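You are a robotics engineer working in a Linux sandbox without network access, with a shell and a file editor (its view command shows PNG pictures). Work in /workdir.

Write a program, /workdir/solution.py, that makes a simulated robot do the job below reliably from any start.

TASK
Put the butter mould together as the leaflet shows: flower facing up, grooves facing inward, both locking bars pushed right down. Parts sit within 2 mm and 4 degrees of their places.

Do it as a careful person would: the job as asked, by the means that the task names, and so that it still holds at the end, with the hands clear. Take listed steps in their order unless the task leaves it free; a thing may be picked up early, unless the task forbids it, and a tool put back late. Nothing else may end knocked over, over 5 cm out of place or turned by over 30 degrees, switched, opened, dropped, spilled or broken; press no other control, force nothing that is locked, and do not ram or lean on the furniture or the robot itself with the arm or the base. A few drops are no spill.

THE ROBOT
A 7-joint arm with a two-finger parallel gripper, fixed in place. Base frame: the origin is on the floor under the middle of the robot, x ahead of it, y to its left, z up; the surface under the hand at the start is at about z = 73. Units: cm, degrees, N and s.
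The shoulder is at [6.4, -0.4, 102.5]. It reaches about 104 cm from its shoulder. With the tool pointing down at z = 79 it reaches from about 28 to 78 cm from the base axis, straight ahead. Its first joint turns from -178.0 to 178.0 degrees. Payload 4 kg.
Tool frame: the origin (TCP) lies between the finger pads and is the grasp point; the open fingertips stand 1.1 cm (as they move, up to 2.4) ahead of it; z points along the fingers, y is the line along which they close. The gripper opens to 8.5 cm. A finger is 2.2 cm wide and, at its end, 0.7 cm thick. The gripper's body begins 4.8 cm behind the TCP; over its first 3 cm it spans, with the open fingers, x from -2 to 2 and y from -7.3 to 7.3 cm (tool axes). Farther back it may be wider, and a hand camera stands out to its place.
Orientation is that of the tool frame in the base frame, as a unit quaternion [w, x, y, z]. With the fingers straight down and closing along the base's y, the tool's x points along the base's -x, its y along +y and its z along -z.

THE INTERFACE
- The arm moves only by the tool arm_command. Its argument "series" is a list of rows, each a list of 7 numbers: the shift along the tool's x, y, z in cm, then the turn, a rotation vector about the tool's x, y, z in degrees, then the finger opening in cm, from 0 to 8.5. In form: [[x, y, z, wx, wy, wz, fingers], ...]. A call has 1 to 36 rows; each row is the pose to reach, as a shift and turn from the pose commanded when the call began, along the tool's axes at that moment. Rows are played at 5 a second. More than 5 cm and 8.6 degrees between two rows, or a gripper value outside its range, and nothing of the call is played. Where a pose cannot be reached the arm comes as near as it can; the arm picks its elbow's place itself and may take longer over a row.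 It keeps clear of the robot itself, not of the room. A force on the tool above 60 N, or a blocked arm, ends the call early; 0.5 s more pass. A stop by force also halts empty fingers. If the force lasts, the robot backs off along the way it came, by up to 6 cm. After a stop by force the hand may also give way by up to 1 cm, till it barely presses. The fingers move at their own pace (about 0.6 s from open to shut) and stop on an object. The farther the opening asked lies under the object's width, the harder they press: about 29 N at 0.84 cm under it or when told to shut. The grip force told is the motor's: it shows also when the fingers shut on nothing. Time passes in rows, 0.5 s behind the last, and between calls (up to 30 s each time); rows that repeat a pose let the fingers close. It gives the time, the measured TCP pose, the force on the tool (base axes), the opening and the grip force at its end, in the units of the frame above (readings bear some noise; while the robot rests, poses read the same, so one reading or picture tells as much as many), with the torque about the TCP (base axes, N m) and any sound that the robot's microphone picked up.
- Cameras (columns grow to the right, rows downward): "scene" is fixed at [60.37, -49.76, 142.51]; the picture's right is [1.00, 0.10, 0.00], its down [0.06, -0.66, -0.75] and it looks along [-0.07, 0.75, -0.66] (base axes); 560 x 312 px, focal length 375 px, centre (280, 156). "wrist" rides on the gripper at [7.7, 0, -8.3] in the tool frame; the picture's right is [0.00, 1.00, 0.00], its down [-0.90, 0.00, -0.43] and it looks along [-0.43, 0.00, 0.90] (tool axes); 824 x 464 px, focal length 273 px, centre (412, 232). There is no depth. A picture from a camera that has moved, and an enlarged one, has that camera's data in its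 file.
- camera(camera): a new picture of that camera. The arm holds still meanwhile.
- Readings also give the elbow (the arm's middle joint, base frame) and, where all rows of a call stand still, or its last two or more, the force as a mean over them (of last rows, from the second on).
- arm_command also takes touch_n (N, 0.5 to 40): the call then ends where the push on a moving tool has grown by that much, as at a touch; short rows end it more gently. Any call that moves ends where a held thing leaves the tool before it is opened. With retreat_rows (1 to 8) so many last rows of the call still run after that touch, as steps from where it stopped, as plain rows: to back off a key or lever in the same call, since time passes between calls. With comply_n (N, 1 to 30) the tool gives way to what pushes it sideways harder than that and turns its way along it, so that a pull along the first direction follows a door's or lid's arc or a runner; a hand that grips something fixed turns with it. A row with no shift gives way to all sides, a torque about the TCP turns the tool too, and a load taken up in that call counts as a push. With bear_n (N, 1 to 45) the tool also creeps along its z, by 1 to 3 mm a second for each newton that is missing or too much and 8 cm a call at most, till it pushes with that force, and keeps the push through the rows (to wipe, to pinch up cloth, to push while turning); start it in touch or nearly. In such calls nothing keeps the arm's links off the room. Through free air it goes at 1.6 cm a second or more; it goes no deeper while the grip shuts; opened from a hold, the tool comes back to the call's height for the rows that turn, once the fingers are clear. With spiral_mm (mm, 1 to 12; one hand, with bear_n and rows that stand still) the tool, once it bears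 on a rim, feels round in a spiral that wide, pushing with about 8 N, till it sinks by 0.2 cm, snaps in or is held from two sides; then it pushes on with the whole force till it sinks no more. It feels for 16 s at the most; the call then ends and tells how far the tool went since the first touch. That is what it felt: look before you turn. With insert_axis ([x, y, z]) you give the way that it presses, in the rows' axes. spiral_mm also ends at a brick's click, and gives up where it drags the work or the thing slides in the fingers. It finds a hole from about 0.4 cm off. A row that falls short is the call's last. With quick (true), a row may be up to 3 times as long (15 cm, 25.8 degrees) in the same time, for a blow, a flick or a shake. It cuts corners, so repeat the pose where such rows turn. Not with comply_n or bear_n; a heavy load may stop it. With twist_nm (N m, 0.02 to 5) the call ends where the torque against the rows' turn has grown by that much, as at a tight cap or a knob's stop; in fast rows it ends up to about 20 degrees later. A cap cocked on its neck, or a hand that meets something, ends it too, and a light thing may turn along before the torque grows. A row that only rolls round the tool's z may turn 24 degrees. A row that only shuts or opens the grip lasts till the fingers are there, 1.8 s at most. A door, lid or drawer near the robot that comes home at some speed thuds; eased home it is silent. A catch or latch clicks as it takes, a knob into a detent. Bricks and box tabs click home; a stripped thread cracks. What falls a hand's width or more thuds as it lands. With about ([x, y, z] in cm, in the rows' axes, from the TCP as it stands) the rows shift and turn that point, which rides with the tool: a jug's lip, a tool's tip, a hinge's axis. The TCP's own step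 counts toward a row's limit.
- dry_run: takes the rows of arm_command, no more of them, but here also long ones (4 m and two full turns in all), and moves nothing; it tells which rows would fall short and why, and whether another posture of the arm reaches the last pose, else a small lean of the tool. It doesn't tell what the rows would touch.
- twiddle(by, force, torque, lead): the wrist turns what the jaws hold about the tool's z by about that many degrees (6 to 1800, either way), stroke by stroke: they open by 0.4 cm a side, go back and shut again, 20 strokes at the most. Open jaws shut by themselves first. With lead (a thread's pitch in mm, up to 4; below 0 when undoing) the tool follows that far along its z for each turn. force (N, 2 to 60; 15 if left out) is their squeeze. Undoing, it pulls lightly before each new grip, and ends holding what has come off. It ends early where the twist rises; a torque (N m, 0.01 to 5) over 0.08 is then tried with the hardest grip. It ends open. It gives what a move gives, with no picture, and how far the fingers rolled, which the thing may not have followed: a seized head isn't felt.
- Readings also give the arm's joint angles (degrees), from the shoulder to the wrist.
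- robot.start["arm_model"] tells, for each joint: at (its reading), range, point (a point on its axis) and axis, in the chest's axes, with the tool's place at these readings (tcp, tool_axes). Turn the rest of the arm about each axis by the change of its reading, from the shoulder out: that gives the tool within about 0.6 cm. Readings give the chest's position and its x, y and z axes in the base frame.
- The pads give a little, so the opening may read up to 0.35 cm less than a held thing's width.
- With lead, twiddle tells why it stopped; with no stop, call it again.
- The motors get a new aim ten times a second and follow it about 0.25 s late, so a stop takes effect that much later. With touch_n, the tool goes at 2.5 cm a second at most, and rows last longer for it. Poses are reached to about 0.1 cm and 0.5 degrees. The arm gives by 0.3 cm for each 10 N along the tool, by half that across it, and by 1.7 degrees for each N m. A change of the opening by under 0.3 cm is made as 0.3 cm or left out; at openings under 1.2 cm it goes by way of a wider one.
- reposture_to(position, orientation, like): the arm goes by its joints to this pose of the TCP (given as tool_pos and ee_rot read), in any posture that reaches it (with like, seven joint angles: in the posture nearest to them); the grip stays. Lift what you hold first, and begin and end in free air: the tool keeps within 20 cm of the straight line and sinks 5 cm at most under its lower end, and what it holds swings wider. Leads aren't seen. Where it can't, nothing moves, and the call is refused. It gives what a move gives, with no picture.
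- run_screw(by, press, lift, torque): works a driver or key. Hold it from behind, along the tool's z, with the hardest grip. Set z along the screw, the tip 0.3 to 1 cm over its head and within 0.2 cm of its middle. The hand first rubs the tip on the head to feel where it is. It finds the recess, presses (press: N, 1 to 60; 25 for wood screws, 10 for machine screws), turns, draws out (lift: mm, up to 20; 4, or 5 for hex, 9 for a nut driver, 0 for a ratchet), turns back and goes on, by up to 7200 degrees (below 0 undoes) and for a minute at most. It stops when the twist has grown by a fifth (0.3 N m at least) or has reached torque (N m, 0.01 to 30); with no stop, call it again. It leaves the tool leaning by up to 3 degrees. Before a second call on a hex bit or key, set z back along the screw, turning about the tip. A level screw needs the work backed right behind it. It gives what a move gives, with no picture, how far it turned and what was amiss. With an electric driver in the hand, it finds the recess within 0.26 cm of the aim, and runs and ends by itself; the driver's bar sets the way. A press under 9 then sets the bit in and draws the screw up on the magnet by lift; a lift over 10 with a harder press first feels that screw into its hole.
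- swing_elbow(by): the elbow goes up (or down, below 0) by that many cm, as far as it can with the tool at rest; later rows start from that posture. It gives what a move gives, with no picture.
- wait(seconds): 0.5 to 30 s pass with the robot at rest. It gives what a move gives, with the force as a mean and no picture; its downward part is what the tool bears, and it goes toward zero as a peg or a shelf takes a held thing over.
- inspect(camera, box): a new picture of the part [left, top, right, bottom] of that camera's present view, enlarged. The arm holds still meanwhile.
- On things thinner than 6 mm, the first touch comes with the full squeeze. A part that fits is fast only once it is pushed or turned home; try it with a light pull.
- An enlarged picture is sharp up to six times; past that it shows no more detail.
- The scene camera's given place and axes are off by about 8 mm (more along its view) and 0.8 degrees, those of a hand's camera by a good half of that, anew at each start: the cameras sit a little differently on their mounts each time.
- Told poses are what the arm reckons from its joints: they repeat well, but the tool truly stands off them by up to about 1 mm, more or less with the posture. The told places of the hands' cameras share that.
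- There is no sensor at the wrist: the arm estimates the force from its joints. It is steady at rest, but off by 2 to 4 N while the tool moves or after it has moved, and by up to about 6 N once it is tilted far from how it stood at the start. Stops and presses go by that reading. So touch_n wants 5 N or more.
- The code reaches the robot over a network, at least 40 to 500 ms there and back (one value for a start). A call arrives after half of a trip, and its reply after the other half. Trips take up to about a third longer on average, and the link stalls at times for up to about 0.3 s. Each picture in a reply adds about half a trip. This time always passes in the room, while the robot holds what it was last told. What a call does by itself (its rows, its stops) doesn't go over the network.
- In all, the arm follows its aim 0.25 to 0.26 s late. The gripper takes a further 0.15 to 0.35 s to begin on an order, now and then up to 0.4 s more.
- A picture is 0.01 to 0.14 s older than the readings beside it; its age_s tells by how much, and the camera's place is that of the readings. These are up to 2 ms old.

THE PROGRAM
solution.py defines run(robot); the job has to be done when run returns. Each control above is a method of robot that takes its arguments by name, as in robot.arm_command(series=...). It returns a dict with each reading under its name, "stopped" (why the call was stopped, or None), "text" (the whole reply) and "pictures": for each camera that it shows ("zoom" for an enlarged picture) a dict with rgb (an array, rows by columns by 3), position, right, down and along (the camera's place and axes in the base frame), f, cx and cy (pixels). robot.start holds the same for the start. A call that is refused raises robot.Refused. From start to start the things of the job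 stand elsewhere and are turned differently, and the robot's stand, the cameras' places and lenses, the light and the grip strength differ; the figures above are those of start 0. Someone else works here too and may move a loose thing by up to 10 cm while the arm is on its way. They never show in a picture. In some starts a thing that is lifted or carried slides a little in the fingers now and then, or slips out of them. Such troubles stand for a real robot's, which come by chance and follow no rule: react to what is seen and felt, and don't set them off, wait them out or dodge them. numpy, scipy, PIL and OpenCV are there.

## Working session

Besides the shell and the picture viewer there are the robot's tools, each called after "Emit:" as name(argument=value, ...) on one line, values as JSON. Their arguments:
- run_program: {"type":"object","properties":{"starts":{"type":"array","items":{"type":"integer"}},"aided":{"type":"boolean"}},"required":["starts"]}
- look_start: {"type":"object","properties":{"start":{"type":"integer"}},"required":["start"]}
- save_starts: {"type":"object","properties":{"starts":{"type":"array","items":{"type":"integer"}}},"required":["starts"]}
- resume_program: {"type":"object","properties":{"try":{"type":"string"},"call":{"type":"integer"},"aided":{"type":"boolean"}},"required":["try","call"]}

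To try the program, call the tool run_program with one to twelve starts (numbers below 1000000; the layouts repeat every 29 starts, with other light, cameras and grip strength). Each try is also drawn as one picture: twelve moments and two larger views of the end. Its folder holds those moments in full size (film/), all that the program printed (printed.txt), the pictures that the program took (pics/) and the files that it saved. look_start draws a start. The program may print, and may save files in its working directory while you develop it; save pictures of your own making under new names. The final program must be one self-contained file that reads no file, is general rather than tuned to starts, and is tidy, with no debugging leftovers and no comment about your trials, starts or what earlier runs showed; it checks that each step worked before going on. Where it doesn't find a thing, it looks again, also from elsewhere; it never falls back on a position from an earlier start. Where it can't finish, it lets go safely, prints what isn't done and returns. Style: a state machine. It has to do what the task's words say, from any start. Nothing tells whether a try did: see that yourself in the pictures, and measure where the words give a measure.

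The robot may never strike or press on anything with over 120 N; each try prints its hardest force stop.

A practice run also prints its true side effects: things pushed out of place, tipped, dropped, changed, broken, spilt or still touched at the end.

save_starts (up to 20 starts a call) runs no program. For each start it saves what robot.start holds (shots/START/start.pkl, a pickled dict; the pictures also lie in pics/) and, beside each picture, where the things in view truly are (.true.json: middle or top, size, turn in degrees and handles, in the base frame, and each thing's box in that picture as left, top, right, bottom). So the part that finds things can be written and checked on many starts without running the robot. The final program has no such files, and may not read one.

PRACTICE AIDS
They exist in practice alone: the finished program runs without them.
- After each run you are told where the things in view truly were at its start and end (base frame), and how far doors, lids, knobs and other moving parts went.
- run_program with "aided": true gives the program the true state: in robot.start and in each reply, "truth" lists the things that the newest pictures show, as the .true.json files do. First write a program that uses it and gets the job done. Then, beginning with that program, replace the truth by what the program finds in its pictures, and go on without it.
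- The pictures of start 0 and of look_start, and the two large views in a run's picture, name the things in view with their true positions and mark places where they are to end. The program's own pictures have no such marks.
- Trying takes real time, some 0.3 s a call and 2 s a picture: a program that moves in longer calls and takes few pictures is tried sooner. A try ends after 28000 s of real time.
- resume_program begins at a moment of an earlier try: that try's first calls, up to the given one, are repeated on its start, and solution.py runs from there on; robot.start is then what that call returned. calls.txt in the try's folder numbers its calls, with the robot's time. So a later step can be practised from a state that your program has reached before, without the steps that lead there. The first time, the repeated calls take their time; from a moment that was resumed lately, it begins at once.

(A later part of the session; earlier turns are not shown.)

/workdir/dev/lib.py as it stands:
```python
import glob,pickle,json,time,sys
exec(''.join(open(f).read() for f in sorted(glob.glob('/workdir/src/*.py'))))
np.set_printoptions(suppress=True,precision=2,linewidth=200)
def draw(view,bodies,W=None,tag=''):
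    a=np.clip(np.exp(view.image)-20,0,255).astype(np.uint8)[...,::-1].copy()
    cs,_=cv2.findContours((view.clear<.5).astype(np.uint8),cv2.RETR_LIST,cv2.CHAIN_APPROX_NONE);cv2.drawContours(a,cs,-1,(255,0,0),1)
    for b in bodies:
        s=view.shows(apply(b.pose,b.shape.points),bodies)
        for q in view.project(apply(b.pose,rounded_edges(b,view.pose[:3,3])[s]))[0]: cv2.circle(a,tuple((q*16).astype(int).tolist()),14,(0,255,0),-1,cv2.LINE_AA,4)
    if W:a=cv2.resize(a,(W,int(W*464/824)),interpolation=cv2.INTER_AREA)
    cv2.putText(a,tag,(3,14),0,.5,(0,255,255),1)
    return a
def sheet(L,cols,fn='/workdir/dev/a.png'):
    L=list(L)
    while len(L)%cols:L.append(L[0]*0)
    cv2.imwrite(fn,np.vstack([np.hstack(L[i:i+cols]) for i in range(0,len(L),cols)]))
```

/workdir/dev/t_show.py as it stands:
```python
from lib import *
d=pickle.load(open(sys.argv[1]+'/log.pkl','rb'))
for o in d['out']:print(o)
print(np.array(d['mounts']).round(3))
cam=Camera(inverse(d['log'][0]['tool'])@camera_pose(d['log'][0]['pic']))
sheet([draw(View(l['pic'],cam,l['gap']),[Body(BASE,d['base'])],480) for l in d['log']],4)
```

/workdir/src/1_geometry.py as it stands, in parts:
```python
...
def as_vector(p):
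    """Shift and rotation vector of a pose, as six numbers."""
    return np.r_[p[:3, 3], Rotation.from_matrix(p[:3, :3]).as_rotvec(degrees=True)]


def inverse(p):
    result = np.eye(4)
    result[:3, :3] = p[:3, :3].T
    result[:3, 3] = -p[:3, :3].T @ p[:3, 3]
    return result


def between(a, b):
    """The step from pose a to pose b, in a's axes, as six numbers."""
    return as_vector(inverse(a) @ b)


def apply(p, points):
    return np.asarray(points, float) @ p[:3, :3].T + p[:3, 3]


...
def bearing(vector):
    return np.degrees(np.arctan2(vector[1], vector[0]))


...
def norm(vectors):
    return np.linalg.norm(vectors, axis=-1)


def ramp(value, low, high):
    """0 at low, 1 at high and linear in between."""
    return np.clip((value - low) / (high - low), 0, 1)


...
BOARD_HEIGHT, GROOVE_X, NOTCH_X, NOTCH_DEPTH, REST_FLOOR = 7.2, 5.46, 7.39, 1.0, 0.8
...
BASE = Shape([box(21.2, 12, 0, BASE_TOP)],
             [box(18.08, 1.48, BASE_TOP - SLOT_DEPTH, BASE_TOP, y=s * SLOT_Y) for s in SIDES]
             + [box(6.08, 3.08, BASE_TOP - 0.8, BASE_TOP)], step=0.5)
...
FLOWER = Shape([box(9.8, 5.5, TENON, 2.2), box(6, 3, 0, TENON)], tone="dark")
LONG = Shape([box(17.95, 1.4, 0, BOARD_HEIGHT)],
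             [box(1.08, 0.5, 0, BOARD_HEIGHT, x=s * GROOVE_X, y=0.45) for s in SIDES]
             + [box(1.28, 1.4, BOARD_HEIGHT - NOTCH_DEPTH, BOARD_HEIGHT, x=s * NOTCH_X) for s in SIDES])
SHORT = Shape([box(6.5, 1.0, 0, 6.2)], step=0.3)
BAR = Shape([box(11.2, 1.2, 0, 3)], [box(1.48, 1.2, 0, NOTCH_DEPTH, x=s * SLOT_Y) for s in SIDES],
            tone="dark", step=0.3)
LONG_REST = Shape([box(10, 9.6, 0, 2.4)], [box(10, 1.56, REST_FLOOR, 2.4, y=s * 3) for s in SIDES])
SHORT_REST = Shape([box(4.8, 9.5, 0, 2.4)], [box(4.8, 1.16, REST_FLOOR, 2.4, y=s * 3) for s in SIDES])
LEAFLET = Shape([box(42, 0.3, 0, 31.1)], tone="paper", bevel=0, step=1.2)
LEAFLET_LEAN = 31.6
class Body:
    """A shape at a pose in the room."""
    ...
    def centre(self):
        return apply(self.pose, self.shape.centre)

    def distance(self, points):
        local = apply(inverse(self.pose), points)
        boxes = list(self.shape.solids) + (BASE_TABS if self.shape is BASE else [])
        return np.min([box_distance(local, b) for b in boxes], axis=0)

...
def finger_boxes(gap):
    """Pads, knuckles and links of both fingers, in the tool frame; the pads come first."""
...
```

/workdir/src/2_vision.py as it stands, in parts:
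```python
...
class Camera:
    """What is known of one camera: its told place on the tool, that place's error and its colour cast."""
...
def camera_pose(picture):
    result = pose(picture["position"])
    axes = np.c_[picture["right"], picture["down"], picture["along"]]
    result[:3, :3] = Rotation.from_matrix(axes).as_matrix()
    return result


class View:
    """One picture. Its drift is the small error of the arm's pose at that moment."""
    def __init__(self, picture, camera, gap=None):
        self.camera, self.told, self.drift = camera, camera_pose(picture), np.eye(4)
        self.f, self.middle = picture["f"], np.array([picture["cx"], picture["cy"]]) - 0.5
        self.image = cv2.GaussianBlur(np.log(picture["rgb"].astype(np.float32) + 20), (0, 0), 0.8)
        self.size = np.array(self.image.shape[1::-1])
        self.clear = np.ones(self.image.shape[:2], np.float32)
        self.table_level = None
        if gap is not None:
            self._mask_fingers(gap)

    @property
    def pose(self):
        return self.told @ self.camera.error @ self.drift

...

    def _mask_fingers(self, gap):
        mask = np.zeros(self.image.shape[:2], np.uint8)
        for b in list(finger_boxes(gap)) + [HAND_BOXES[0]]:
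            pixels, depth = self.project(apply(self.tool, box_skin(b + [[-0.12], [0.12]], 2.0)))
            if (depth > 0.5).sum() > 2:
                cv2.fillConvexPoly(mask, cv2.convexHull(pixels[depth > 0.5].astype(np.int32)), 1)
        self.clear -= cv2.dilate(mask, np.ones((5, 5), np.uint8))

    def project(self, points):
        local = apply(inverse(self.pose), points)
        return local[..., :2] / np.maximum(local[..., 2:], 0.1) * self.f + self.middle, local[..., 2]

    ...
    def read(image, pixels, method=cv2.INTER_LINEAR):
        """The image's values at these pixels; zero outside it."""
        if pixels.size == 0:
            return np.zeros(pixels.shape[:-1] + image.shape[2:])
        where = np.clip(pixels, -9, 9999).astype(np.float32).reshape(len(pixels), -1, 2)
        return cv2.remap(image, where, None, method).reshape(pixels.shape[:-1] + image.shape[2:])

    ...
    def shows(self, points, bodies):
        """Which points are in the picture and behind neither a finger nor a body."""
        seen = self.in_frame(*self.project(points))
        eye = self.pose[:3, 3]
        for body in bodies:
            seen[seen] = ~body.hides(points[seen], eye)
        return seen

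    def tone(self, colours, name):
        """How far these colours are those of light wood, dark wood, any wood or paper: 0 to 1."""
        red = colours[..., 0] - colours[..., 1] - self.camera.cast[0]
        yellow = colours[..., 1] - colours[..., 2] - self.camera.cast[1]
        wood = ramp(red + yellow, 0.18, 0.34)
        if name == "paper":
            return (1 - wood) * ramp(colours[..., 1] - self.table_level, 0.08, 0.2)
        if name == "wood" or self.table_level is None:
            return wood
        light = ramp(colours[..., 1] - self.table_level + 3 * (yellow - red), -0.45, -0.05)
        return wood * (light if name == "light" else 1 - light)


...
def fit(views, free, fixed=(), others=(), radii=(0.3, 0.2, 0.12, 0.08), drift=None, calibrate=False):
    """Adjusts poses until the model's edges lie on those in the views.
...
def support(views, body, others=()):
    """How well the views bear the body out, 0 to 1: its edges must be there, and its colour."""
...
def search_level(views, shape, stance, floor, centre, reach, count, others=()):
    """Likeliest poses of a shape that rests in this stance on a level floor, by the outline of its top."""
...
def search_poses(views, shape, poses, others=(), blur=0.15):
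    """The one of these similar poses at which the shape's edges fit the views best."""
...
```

```bash
cd /workdir; cat > src/4_table.py <<'E'


# ----------------------------------------------------------------------------
# What stands on the table
# ----------------------------------------------------------------------------

TABLE_HEIGHT = 73.0
UPRIGHT = np.eye(4)
DRIFT = [0.04] * 3 + [0.05] * 3
NAMES = {FLOWER: "flower block", LONG: "long board", SHORT: "end board", BAR: "locking bar"}
RESTS = {LONG: LONG_REST, SHORT: SHORT_REST}


def turned(*steps):
    """A stance, from quarter turns about the room's axes."""
    result = np.eye(4)
    for step in steps:
        result = pose(turn=step) @ result
    return result


# How each shape can stand: its turn and the height of its floor over the table. The usual way is first.
STANCES = {
    FLOWER: [(UPRIGHT, 0)],
    LONG: [(UPRIGHT, REST_FLOOR)],
    SHORT: [(UPRIGHT, REST_FLOOR)],
    BAR: [(UPRIGHT, 0)],
    LONG_REST: [(UPRIGHT, 0)],
    SHORT_REST: [(UPRIGHT, 0)],
}


def resting_spread(body, height=0.1, tilt=0.5):
    """Expected pose errors, in the body's axes, of a thing that rests on something level."""
    axes = abs(body.pose[:3, :3].T)
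    return np.r_[axes @ [1, 1, height], axes @ [tilt, tilt, 5]]


def overlap(a, b):
    return min(a.distance(apply(b.pose, b.shape.skin)).min(), b.distance(apply(a.pose, a.shape.skin)).min()) < -0.35


class Table:
    """The model of the work place, built from pictures."""

    def __init__(self):
        self.height, self.base, self.leaflet = TABLE_HEIGHT, None, None
        self.rests, self.loose, self.placed = [], [], []

    @property
    def bodies(self):
        return [b for b in (self.base, self.leaflet) if b] + self.rests + self.loose + self.placed

    def without(self, *left_out):
        return [b for b in self.bodies if b not in left_out]

    def spot_base(self, view, centre, reach):
        """The base as this view alone shows it, or None."""
        best, best_support = None, 0.85
        for where in search_level([view], BASE, UPRIGHT, self.height, centre, reach, 2):
            body = Body(BASE, where, "base")
            fit([view], {body: [1, 1, 1, 1, 1, 3]}, radii=(0.4, 0.3, 0.2, 0.1))
            value = support([view], body)
            if value > best_support:
                best, best_support = body, value
        return best

    def calibrate(self, views, guess):
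        """Finds the base and the hand camera's mounting error together. Returns whether they fit."""
        base, used = Body(BASE, guess, "base"), []
        for view in views:
            seen = self.spot_base(view, guess[:3, 3], 4)
            if seen:
                if seen.pose[:3, 0] @ guess[:3, 0] < 0:
                    seen.pose = seen.pose @ pose(turn=(0, 0, 180))
                view.drift = view.drift @ inverse(view.pose) @ guess @ inverse(seen.pose) @ view.pose
                used.append(view)
        if len(used) < 4:
            return False
        fit(used, {base: [3, 3, 1, 0.1, 0.1, 4]}, radii=(0.2, 0.15, 0.12, 0.1, 0.08),
            drift=[0.015] * 3 + [0.02] * 3, calibrate=True)
        self.base, self.height = base, base.pose[2, 3]
        return max(norm(view.drift[:3, 3]) for view in used) < 0.25 and support(used, base) > 0.8

    def meter(self, view):
        """Takes the bare table's brightness and colour in this view as the reference for tones."""
        line = np.arange(-36, 36, 0.7)
        points = apply(self.base.pose, np.array(list(itertools.product(line, line[20:-20], [0]))))
        colours = view.read(view.image, view.project(points[view.shows(points, self.bodies)])[0])
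        colours = colours[view.tone(colours, "wood") < 0.05]
        if len(colours) > 30:
            view.table_level = np.median(colours[:, 1])
        if len(colours) > 1000:
            view.camera.cast = np.median(-np.diff(colours), axis=0)

    def find_leaflet(self, views):
        """The leaflet stands along one side of the base and leans away from it."""
        lean, options = pose(turn=(-LEAFLET_LEAN, 0, 0)), []
        for side in (0, 180):
            frame = self.base.pose @ pose(turn=(0, 0, side))
            steps = itertools.product(np.arange(-18, 19, 1.5), np.arange(5, 17), np.arange(-15, 16, 3))
            where = search_poses(views, LEAFLET, [frame @ pose((x, y, 0), (0, 0, yaw)) @ lean for x, y, yaw in steps],
                                 [self.base], blur=0.7)
            steps = itertools.product(np.arange(-1.5, 1.6, 0.5), np.arange(-1.5, 1.6, 0.5), range(-3, 4))
            where = search_poses(views, LEAFLET, [where @ inverse(lean) @ pose((x, y, 0), (0, 0, yaw)) @ lean
                                                  for x, y, yaw in steps], [self.base], blur=0.3)
            body = Body(LEAFLET, where, "leaflet")
            fit(views, {body: [1, 1, 0.3, 1, 0.5, 2]}, others=[self.base], radii=(0.5, 0.3, 0.2))
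            options.append((support(views, body, [self.base]), side, body))
        value, _, self.leaflet = max(options)
        return value > 0.4

    def find(self, shape, views, centre, reach, count, stances, needed=0.6):
        """Up to so many things of this shape that are not in the model yet, best first."""
        known, options = self.bodies, []
        for stance, floor in stances:
            for where in search_level(views, shape, stance, self.height + floor, centre, reach, count + 3,
                                      [self.leaflet]):
                middle = apply(where, shape.centre)
                half_turn = pose(middle, (0, 0, 180)) @ pose(-middle)
                for variant in [where] if shape is not LONG and stance is UPRIGHT else [where, half_turn @ where]:
                    body = Body(shape, variant, NAMES.get(shape, "rest"))
                    solid = [b for b in known if RESTS.get(b.shape) is not shape and RESTS.get(shape) is not b.shape]
                    if not any(overlap(body, b) for b in solid):
                        fit(views, {body: resting_spread(body)}, others=known, radii=(0.25, 0.15, 0.1))
                        options.append((support(views, body, known), len(options), body))
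        found = []
        for value, _, body in sorted(options, reverse=True):
            if value > needed and len(found) < count and not any(overlap(body, b) for b in found):
                found.append(body)
                body.support = value
        self.options = options
        return found
E
python3 - <<'E'
s=open('/workdir/src/2_vision.py').read()
s=s.replace('''        self.clear = np.ones(self.image.shape[:2], np.float32)
        self.table_level = None
        if gap is not None:
            self._mask_fingers(gap)
''','''        self.clear = np.ones(self.image.shape[:2], np.float32)
        self.gap, self.table_level = gap, None
        if gap is not None:
            self.mask_fingers()
''').replace('''    def _mask_fingers(self, gap):
''','''    def mask_fingers(self):
''').replace("list(finger_boxes(gap)) + [HAND","list(finger_boxes(self.gap)) + [HAND").replace("self.clear -= cv2.dilate(mask, np.ones((5, 5), np.uint8))","self.clear = 1 - cv2.dilate(mask, np.ones((5, 5), np.uint8)).astype(np.float32)")
s=s.replace('''        if name == "paper":
            return (1 - wood) * ramp(colours[..., 1] - self.table_level, 0.08, 0.2)
''','''        if name == "paper":
            return 1 - wood
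''')
open('/workdir/src/2_vision.py','w').write(s)
E
cat > dev/t_find.py <<'E'
from lib import *
out=[]
for r in sys.argv[1:]:
    d=pickle.load(open(r+'/log.pkl','rb'));t=time.time()
    cam=Camera(inverse(d['log'][0]['tool'])@camera_pose(d['log'][0]['pic']))
    V=[View(l['pic'],cam,l['gap']) for l in d['log']];W=[v for v,l in zip(V,d['log']) if not l['zoom']]
    T=Table();ok=T.calibrate(V,d['base'])
    print(r,ok,as_vector(T.base.pose),'H',as_vector(cam.error),'drift',np.abs([as_vector(v.drift) for v in V]).max(0),round(time.time()-t,1))
    for v in V:v.mask_fingers()
    ok=T.find_leaflet(W);print('  leaflet',ok,round(support(W,T.leaflet,[T.base]),2),between(T.base.pose,T.leaflet.pose)[:3],np.degrees(np.arccos(T.leaflet.pose[2,2])).round(1),round(time.time()-t,1))
    for v in V:T.meter(v)
    for sh,n in ((LONG,2),(SHORT,2),(LONG_REST,1),(SHORT_REST,1),(FLOWER,1),(BAR,2)):
        f=T.find(sh,W,T.base.centre,42,n,STANCES[sh][:1],.3);(T.loose if sh in NAMES else T.rests).extend(f)
        print('  ',NAMES.get(sh,'rest'),[(round(b.support,2),*b.centre.round(1).tolist(),round(bearing(b.pose[:3,0]))) for b in f],[round(o[0],2) for o in sorted(T.options,reverse=True) if o[2] not in f][:4],round(time.time()-t,1))
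    out.append(draw(W[1],T.bodies,tag=r))
sheet(out,2)
E
python3 dev/t_show.py runs/010_start28 | head -22|cut -c1-150; python3 dev/t_find.py runs/010_start{0,28} runs/009_start20  runs/010_start9
```

```text
('settle', [0.11, 0.04, 0.1, 0.11, -0.05, -0.14])
(None, [0.0, 0.0, 0.0, 0.1, -0.1, -0.2], 116, [16.7, 50.4, -46.7, 35.1, 32.8, 110.9, 101.6], np.float64(-2.5))
('settle', [-0.01, 0.03, -0.02, 0.06, -0.1, -0.0])
(None, [0.1, 0.0, 0.0, -0.1, 0.1, 0.1], 17, [17.0, 19.9, -36.8, 84.4, 15.0, 73.7, 5.5], np.float64(-0.7))
('settle', [-0.0, 0.01, 0.01, -0.11, 0.09, 0.07])
('fell short', [4.2, -4.1, 6.9, -11.1, -10.2, 82.5], 153, [101.1, -39.9, -8.2, 145.0, 42.5, 72.8, 175.2], np.float64(-0.9))
('settle', [-0.02, -0.0, -0.02, 0.11, 0.03, -0.11])
(None, [-0.0, -0.1, 0.1, 0.1, 0.3, -0.3], 0, [61.5, 37.0, 63.0, 67.6, -31.2, 88.9, 24.2], np.float64(-3.7))
('settle', [0.01, 0.04, -0.03, -0.01, -0.11, 0.11])
(None, [-0.0, 0.0, -0.1, -0.1, -0.5, 0.0], -18, [47.4, 38.7, 69.8, 69.9, -37.7, 87.5, 10.0], np.float64(-4.9))
('settle', [0.02, 0.0, -0.04, -0.06, -0.22, -0.26])
(None, [0.0, 0.0, 0.0, 0.0, 0.1, 0.0], -117, [46.7, 54.1, 71.3, 36.3, -46.6, 115.9, -95.4], np.float64(-4.7))
[[-0.04 -0.02 -0.01 -0.01 -0.01  0.08]
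 [-0.14 -0.1  -0.01 -0.08  0.07 -0.1 ]
 [-0.13 -0.01  0.06  0.01  0.06 -0.07]
 [-0.13 -0.01  0.06  0.01  0.06 -0.07]
 [-0.16 -0.06 -0.03 -0.06  0.12  0.03]
 [-0.16 -0.06 -0.02 -0.07  0.12  0.04]
 [-0.17 -0.04  0.02  0.05  0.09 -0.02]
 [-0.09  0.03  0.03  0.09 -0.01  0.06]]
runs/010_start0 True [ 57.43  27.91  72.89   0.04   0.06 -44.94] H [ 0.02 -0.24  0.35  0.44 -0.   -0.42] drift [0.02 0.01 0.01 0.01 0.03 0.01] 2.6
  leaflet True 0.64 [10.55  9.01  0.48] 30.0 3.7
   long board [(0.94, 40.7, 36.7, 77.4, 51), (0.93, 36.1, 40.5, 77.4, -129)] [0.89, 0.74, 0.72, 0.71] 5.2
   end board [(0.96, 72.0, 11.8, 76.8, 73), (0.89, 77.7, 10.1, 76.7, 73)] [] 5.9
   rest [(0.99, 38.4, 38.6, 74.2, 51)] [0.47] 7.4
   rest [(0.99, 74.8, 11.0, 74.1, 74)] [] 8.4
   flower block [(0.99, 73.0, -3.4, 73.9, 144)] [0.62, 0.61, 0.54] 9.4
   locking bar [(0.99, 54.0, 13.2, 74.4, 162), (0.97, 41.4, 24.1, 74.5, 2)] [0.65, 0.03] 10.6
runs/010_start28 True [ 54.12  24.42  72.96   0.01  -0.02 -45.01] H [ 0.12 -0.07 -0.21 -0.36  0.09 -0.45] drift [0.01 0.01 0.01 0.01 0.01 0.  ] 2.7
  leaflet True 0.81 [ 6.11 10.6   0.4 ] 29.7 3.9
   long board [(0.94, 39.1, 37.4, 77.4, 43), (0.91, 34.9, 41.8, 77.4, -137)] [0.87, 0.78, 0.65, 0.62] 5.3
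   end board [(0.95, 60.4, 10.5, 76.9, 45), (0.93, 64.6, 6.3, 76.9, 44)] [] 6.0
   rest [(0.92, 37.0, 39.6, 74.2, 43)] [0.53] 7.5
   rest [(0.98, 62.5, 8.4, 74.2, 45)] [] 8.4
   flower block [(0.92, 74.2, -1.8, 74.1, 129)] [0.61, 0.59, 0.45] 9.4
   locking bar [(0.98, 44.3, 33.7, 74.4, 24), (0.97, 46.4, 12.4, 74.5, 138)] [] 10.5
runs/009_start20 True [ 69.54  -9.04  72.97   0.04  -0.03 -90.11] H [ 0.36 -0.   -0.12  0.31  0.09  0.25] drift [0.02 0.01 0.01 0.01 0.03 0.01] 2.7
  leaflet True 0.49 [-8.19  7.26 -0.05] 30.2 3.8
   long board [(0.94, 70.6, -24.5, 77.4, -166), (0.94, 72.0, -30.3, 77.4, 14)] [0.91, 0.79, 0.76, 0.76] 5.5
   end board [(0.97, 70.0, 13.2, 76.9, 176), (0.92, 70.3, 19.1, 76.8, 176)] [] 6.3
   rest [(0.99, 71.3, -27.4, 74.3, 14)] [] 7.8
   rest [] [] 8.8
   flower block [(0.85, 53.1, 18.5, 74.1, 97)] [0.69, 0.65, 0.64] 9.9
   locking bar [] [] 11.0
runs/010_start9 True [ 61.16  31.33  72.97   0.08  -0.03 -45.18] H [ 0.12  0.02 -0.65 -0.33  0.06  0.26] drift [0.02 0.01 0.01 0.01 0.02 0.01] 2.8
  leaflet True 0.69 [ 8.42 10.41  0.46] 29.7 4.0
   long board [(0.95, 42.6, 37.9, 77.3, 23), (0.9, 40.3, 43.4, 77.4, -156)] [0.86, 0.81, 0.79, 0.73] 5.5
   end board [(0.93, 80.8, 18.0, 76.8, 15), (0.86, 82.5, 12.2, 76.8, 15)] [] 6.3
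   rest [(0.91, 41.4, 40.6, 74.2, 24)] [] 7.8
   rest [(0.96, 81.6, 15.1, 74.1, 16)] [] 8.8
   flower block [(0.67, 71.5, 9.3, 73.9, 107)] [0.52, 0.52, 0.48] 9.9
   locking bar [(0.82, 71.7, 22.4, 74.4, 50), (0.74, 53.2, 25.8, 74.4, 103)] [0.69, 0.04] 11.1
```

View /workdir/dev/a.png

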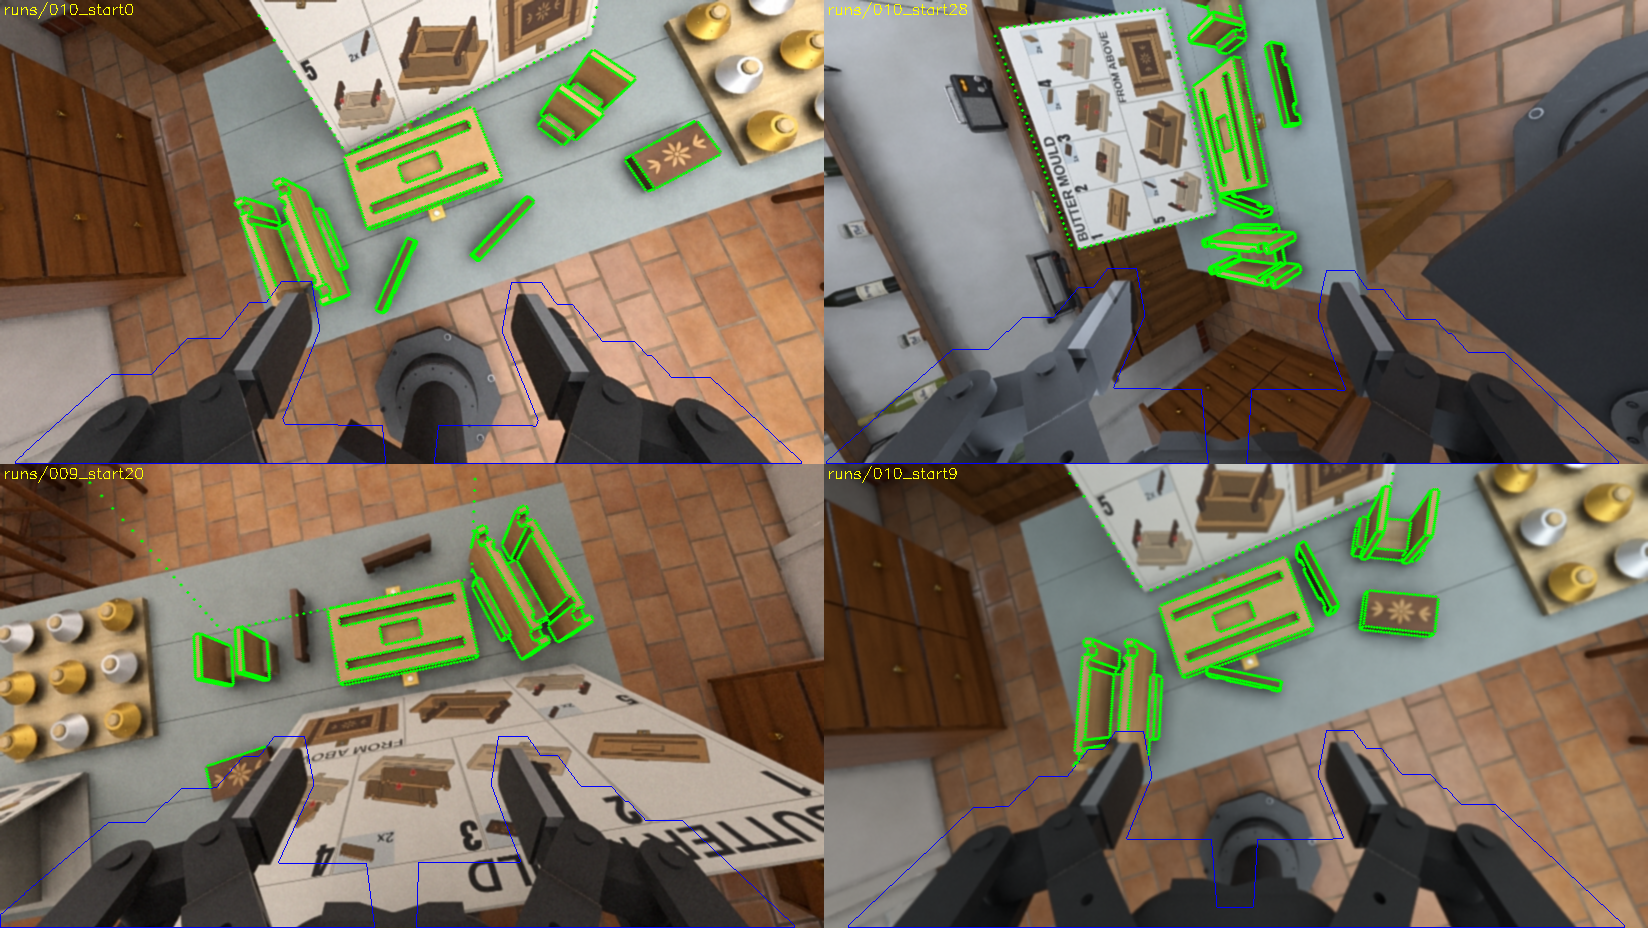

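```bash
cd /workdir; ls; ls src dev runs; wc -l src/*.py dev/*.py; cat src/1_geometry.py
```

```text
dev
pics
runs
shots
solution.py
src
start0
dev:
a.png
b.png
basic.py
collect.py
hooks.py
lib.py
measure.py
measure2.py
mont.py
sc0.png
sc1.png
sc2.png
sheet.py
showlog.py
t_find.py
t_scene.py
t_show.py
wr0.png
wr1.png
wr2.png

runs:
002_start1
004_start0
005_start0
006_start0
007_start0
009_start20
010_start0
010_start10
010_start14
010_start27
010_start28
010_start3
010_start9

src:
1_geometry.py
2_vision.py
3_arm.py
4_table.py
  223 src/1_geometry.py
  287 src/2_vision.py
  175 src/3_arm.py
  133 src/4_table.py
   35 dev/basic.py
   19 dev/collect.py
   10 dev/hooks.py
   16 dev/lib.py
   87 dev/measure.py
   92 dev/measure2.py
    7 dev/mont.py
   16 dev/sheet.py
    8 dev/showlog.py
   16 dev/t_find.py
    8 dev/t_scene.py
    6 dev/t_show.py
 1138 total
import itertools

import cv2
import numpy as np
from scipy.spatial import cKDTree
from scipy.spatial.transform import Rotation

# ----------------------------------------------------------------------------
# Poses: 4 x 4 matrices, in cm and degrees
# ----------------------------------------------------------------------------


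def pose(shift=(0, 0, 0), turn=(0, 0, 0)):
    """The pose with this shift and this rotation vector."""
    result = np.eye(4)
    result[:3, 3] = shift
    result[:3, :3] = Rotation.from_rotvec(np.array(turn, float), degrees=True).as_matrix()
    return result


def as_vector(p):
    """Shift and rotation vector of a pose, as six numbers."""
    return np.r_[p[:3, 3], Rotation.from_matrix(p[:3, :3]).as_rotvec(degrees=True)]


def inverse(p):
    result = np.eye(4)
    result[:3, :3] = p[:3, :3].T
    result[:3, 3] = -p[:3, :3].T @ p[:3, 3]
    return result


def between(a, b):
    """The step from pose a to pose b, in a's axes, as six numbers."""
    return as_vector(inverse(a) @ b)


def apply(p, points):
    return np.asarray(points, float) @ p[:3, :3].T + p[:3, 3]


def raised(p, height):
    return pose((0, 0, height)) @ p


def bearing(vector):
    return np.degrees(np.arctan2(vector[1], vector[0]))


def wrap(angle):
    return (angle + 180) % 360 - 180


def norm(vectors):
    return np.linalg.norm(vectors, axis=-1)


def ramp(value, low, high):
    """0 at low, 1 at high and linear in between."""
    return np.clip((value - low) / (high - low), 0, 1)


# ----------------------------------------------------------------------------
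# Shapes: x is along a part, y across it (the way the fingers close), z is up
# ----------------------------------------------------------------------------


def box(length, width, bottom, top, x=0.0, y=0.0):
    return np.array([[x - length / 2, y - width / 2, bottom], [x + length / 2, y + width / 2, top]])


def corners(b):
    return np.array(list(itertools.product(*b.T)))


def box_skin(b, step):
    """Points all over a box's surface."""
    axes = [np.linspace(lo, hi, int(np.ceil((hi - lo) / step)) + 1) for lo, hi in b.T]
    points = np.stack(np.meshgrid(*axes, indexing="ij"), -1).reshape(-1, 3)
    return points[(np.isclose(points, b[0]) | np.isclose(points, b[1])).any(1)]


def box_distance(points, b):
    """Distance of points from a box; negative inside."""
    outside = np.maximum(b[0] - points, points - b[1])
    return norm(np.maximum(outside, 0)) + np.minimum(outside.max(-1), 0)


def pierced(points, eye, boxes):
    """Which of the lines from the points to the eye pass through one of the boxes."""
    ray = (eye - points + 1e-9)[:, None]
    a = (boxes[:, 0] + 0.015 - points[:, None]) / ray
    b = (boxes[:, 1] - 0.015 - points[:, None]) / ray
    enter, leave = np.minimum(a, b).max(-1), np.maximum(a, b).min(-1)
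    return ((leave > enter) & (leave > 0) & (enter < 1)).any(1)


class Shape:
    """Solid boxes less cut boxes, with points along its outer edges and on its faces."""

    def __init__(self, solids, cuts=(), tone="light", bevel=0.12, step=0.4):
        self.tone, self.bevel, self.step = tone, bevel, step
        self.solids = np.array(solids)
        self.bounds = np.array([self.solids[:, 0].min(0), self.solids[:, 1].max(0)])
        self.centre = self.bounds.mean(0)
        self.size = self.bounds[1] - self.bounds[0]
        every = np.array(list(solids) + list(cuts))
        grid = [np.unique(every[:, :, axis].round(5)) for axis in range(3)]
        middles = np.stack(np.meshgrid(*[(g[1:] + g[:-1]) / 2 for g in grid], indexing="ij"), -1)
        filled = np.zeros(middles.shape[:3], bool)
        for i, b in enumerate(every):
            filled[box_distance(middles, b) < 0] = i < len(solids)
        self.cells = np.array([[[grid[a][i[a] + k] for a in range(3)] for k in (0, 1)]
                               for i in np.argwhere(filled)])
        self._sample_edges(grid, np.pad(filled, 1).astype(int))
        self._sample_faces()
        self.skin = np.concatenate([box_skin(b, 2 * step) for b in self.solids])

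    def _sample_edges(self, grid, filled):
        samples = []
        for a in range(3):
            b, c = (a + 1) % 3, (a + 2) % 3
            cells = filled.transpose(a, b, c)[1:-1]
            for j, k in itertools.product(range(len(grid[b])), range(len(grid[c]))):
                start = 0
                for around, run in itertools.groupby(cells[:, j:j + 2, k:k + 2].tolist()):
                    end, around = start + len(list(run)), np.array(around)
                    low, high, start = grid[a][start], grid[a][end], end
                    if around.sum() != 1:
                        continue
                    normals = np.zeros((2, 3))
                    normals[0, b] = around[0].sum() - around[1].sum()
                    normals[1, c] = around[:, 0].sum() - around[:, 1].sum()
                    count, label = max(1, int((high - low) / self.step)), len(samples)
                    for along in np.linspace(low, high, count + 2)[1:-1]:
                        point = np.roll([along, grid[b][j], grid[c][k]], a)
                        samples.append((point, np.eye(3)[a], normals, label))
        self.points, self.tangents, self.normals, self.labels = map(np.array, zip(*samples))

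    def _sample_faces(self):
        points, normals = [], []
        for cell, axis, side in itertools.product(self.cells, range(3), (0, 1)):
            lines = [np.linspace(lo, hi, int((hi - lo) / (2 * self.step)) + 3)[1:-1] for lo, hi in cell.T]
            lines[axis] = [cell[side, axis]]
            normal = np.eye(3)[axis] * (2 * side - 1)
            face = np.array(list(itertools.product(*lines)))
            if box_distance(face[0] + 0.01 * normal, self.cells.transpose(1, 0, 2)).min() > 0:
                points.append(face)
                normals.append(np.tile(normal, (len(face), 1)))
        self.face_points, self.face_normals = np.concatenate(points), np.concatenate(normals)


BASE_TOP, SLOT_DEPTH, SLOT_Y, TENON = 2.2, 1.0, 3.5, 0.6
BOARD_HEIGHT, GROOVE_X, NOTCH_X, NOTCH_DEPTH, REST_FLOOR = 7.2, 5.46, 7.39, 1.0, 0.8
SIDES = (-1, 1)

BASE = Shape([box(21.2, 12, 0, BASE_TOP)],
             [box(18.08, 1.48, BASE_TOP - SLOT_DEPTH, BASE_TOP, y=s * SLOT_Y) for s in SIDES]
             + [box(6.08, 3.08, BASE_TOP - 0.8, BASE_TOP)], step=0.5)
BASE_TABS = [box(2.2, 2.2, 0, 0.8, y=s * 7.1) for s in SIDES]
FLOWER = Shape([box(9.8, 5.5, TENON, 2.2), box(6, 3, 0, TENON)], tone="dark")
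LONG = Shape([box(17.95, 1.4, 0, BOARD_HEIGHT)],
             [box(1.08, 0.5, 0, BOARD_HEIGHT, x=s * GROOVE_X, y=0.45) for s in SIDES]
             + [box(1.28, 1.4, BOARD_HEIGHT - NOTCH_DEPTH, BOARD_HEIGHT, x=s * NOTCH_X) for s in SIDES])
SHORT = Shape([box(6.5, 1.0, 0, 6.2)], step=0.3)
BAR = Shape([box(11.2, 1.2, 0, 3)], [box(1.48, 1.2, 0, NOTCH_DEPTH, x=s * SLOT_Y) for s in SIDES],
            tone="dark", step=0.3)
LONG_REST = Shape([box(10, 9.6, 0, 2.4)], [box(10, 1.56, REST_FLOOR, 2.4, y=s * 3) for s in SIDES])
SHORT_REST = Shape([box(4.8, 9.5, 0, 2.4)], [box(4.8, 1.16, REST_FLOOR, 2.4, y=s * 3) for s in SIDES])
LEAFLET = Shape([box(42, 0.3, 0, 31.1)], tone="paper", bevel=0, step=1.2)
LEAFLET_LEAN = 31.6


class Body:
    """A shape at a pose in the room."""

    def __init__(self, shape, where, name=""):
        self.shape, self.pose, self.name = shape, where, name

    @property
    def centre(self):
        return apply(self.pose, self.shape.centre)

    def distance(self, points):
        local = apply(inverse(self.pose), points)
        boxes = list(self.shape.solids) + (BASE_TABS if self.shape is BASE else [])
        return np.min([box_distance(local, b) for b in boxes], axis=0)

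    def hides(self, points, eye):
        to_local = inverse(self.pose)
        points, eye = apply(to_local, points), apply(to_local, eye)
        hidden = pierced(points, eye, self.shape.bounds[None])
        hidden[hidden] = pierced(points[hidden], eye, self.shape.cells)
        return hidden


def fingertip(gap):
    """How far the fingertips stand ahead of the TCP; they swing forward as they shut."""
    return np.sqrt(5.75 ** 2 - (gap / 2 - 0.57) ** 2) - 3.3


def finger_boxes(gap):
    """Pads, knuckles and links of both fingers, in the tool frame; the pads come first."""
    tip, inner = fingertip(gap), gap / 2
    pieces = [(1.1, inner, inner + 0.8, tip - 3.75, tip),
              (1.1, inner + 0.7, inner + 1.4, tip - 3.75, tip - 1.3),
              (1.4, inner + 0.1, inner + 2.2, tip - 5.2, tip - 3.75),
              (1.4, inner + 1.0, inner + 3.2, tip - 5.9, tip - 4.4),
              (2.0, min(inner, 0.7), inner + 1.5, -7.8, tip - 4.6 if gap < 3.5 else -4.8),
              (2.0, inner, inner + 1.5, -7.8, tip - 3.8),
              (1.4, 3.0, max(6.3, inner + 3.2), -9.5, tip - 5.6)]
    return np.array([box(2 * half, high - low, back, front, y=side * (low + high) / 2)
                     for half, low, high, back, front in pieces for side in SIDES])


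HAND_BOXES = np.array([box(4, 8.6, -8.5, -6.2), box(8, 8.6, -15, -8.3), box(9.4, 9.4, -36, -14),
                       box(4.4, 3.2, -11.8, -7.3, x=8.3), box(5, 9.4, -19, -13.5, x=6),
                       box(2.6, 4.4, -14.5, -8.8, x=-4.9)])
HAND_SKIN = np.concatenate([box_skin(b, 1.5) for b in HAND_BOXES])


def hand_skin(gap):
    return np.concatenate([box_skin(b, 0.8) for b in finger_boxes(gap)] + [HAND_SKIN])
```

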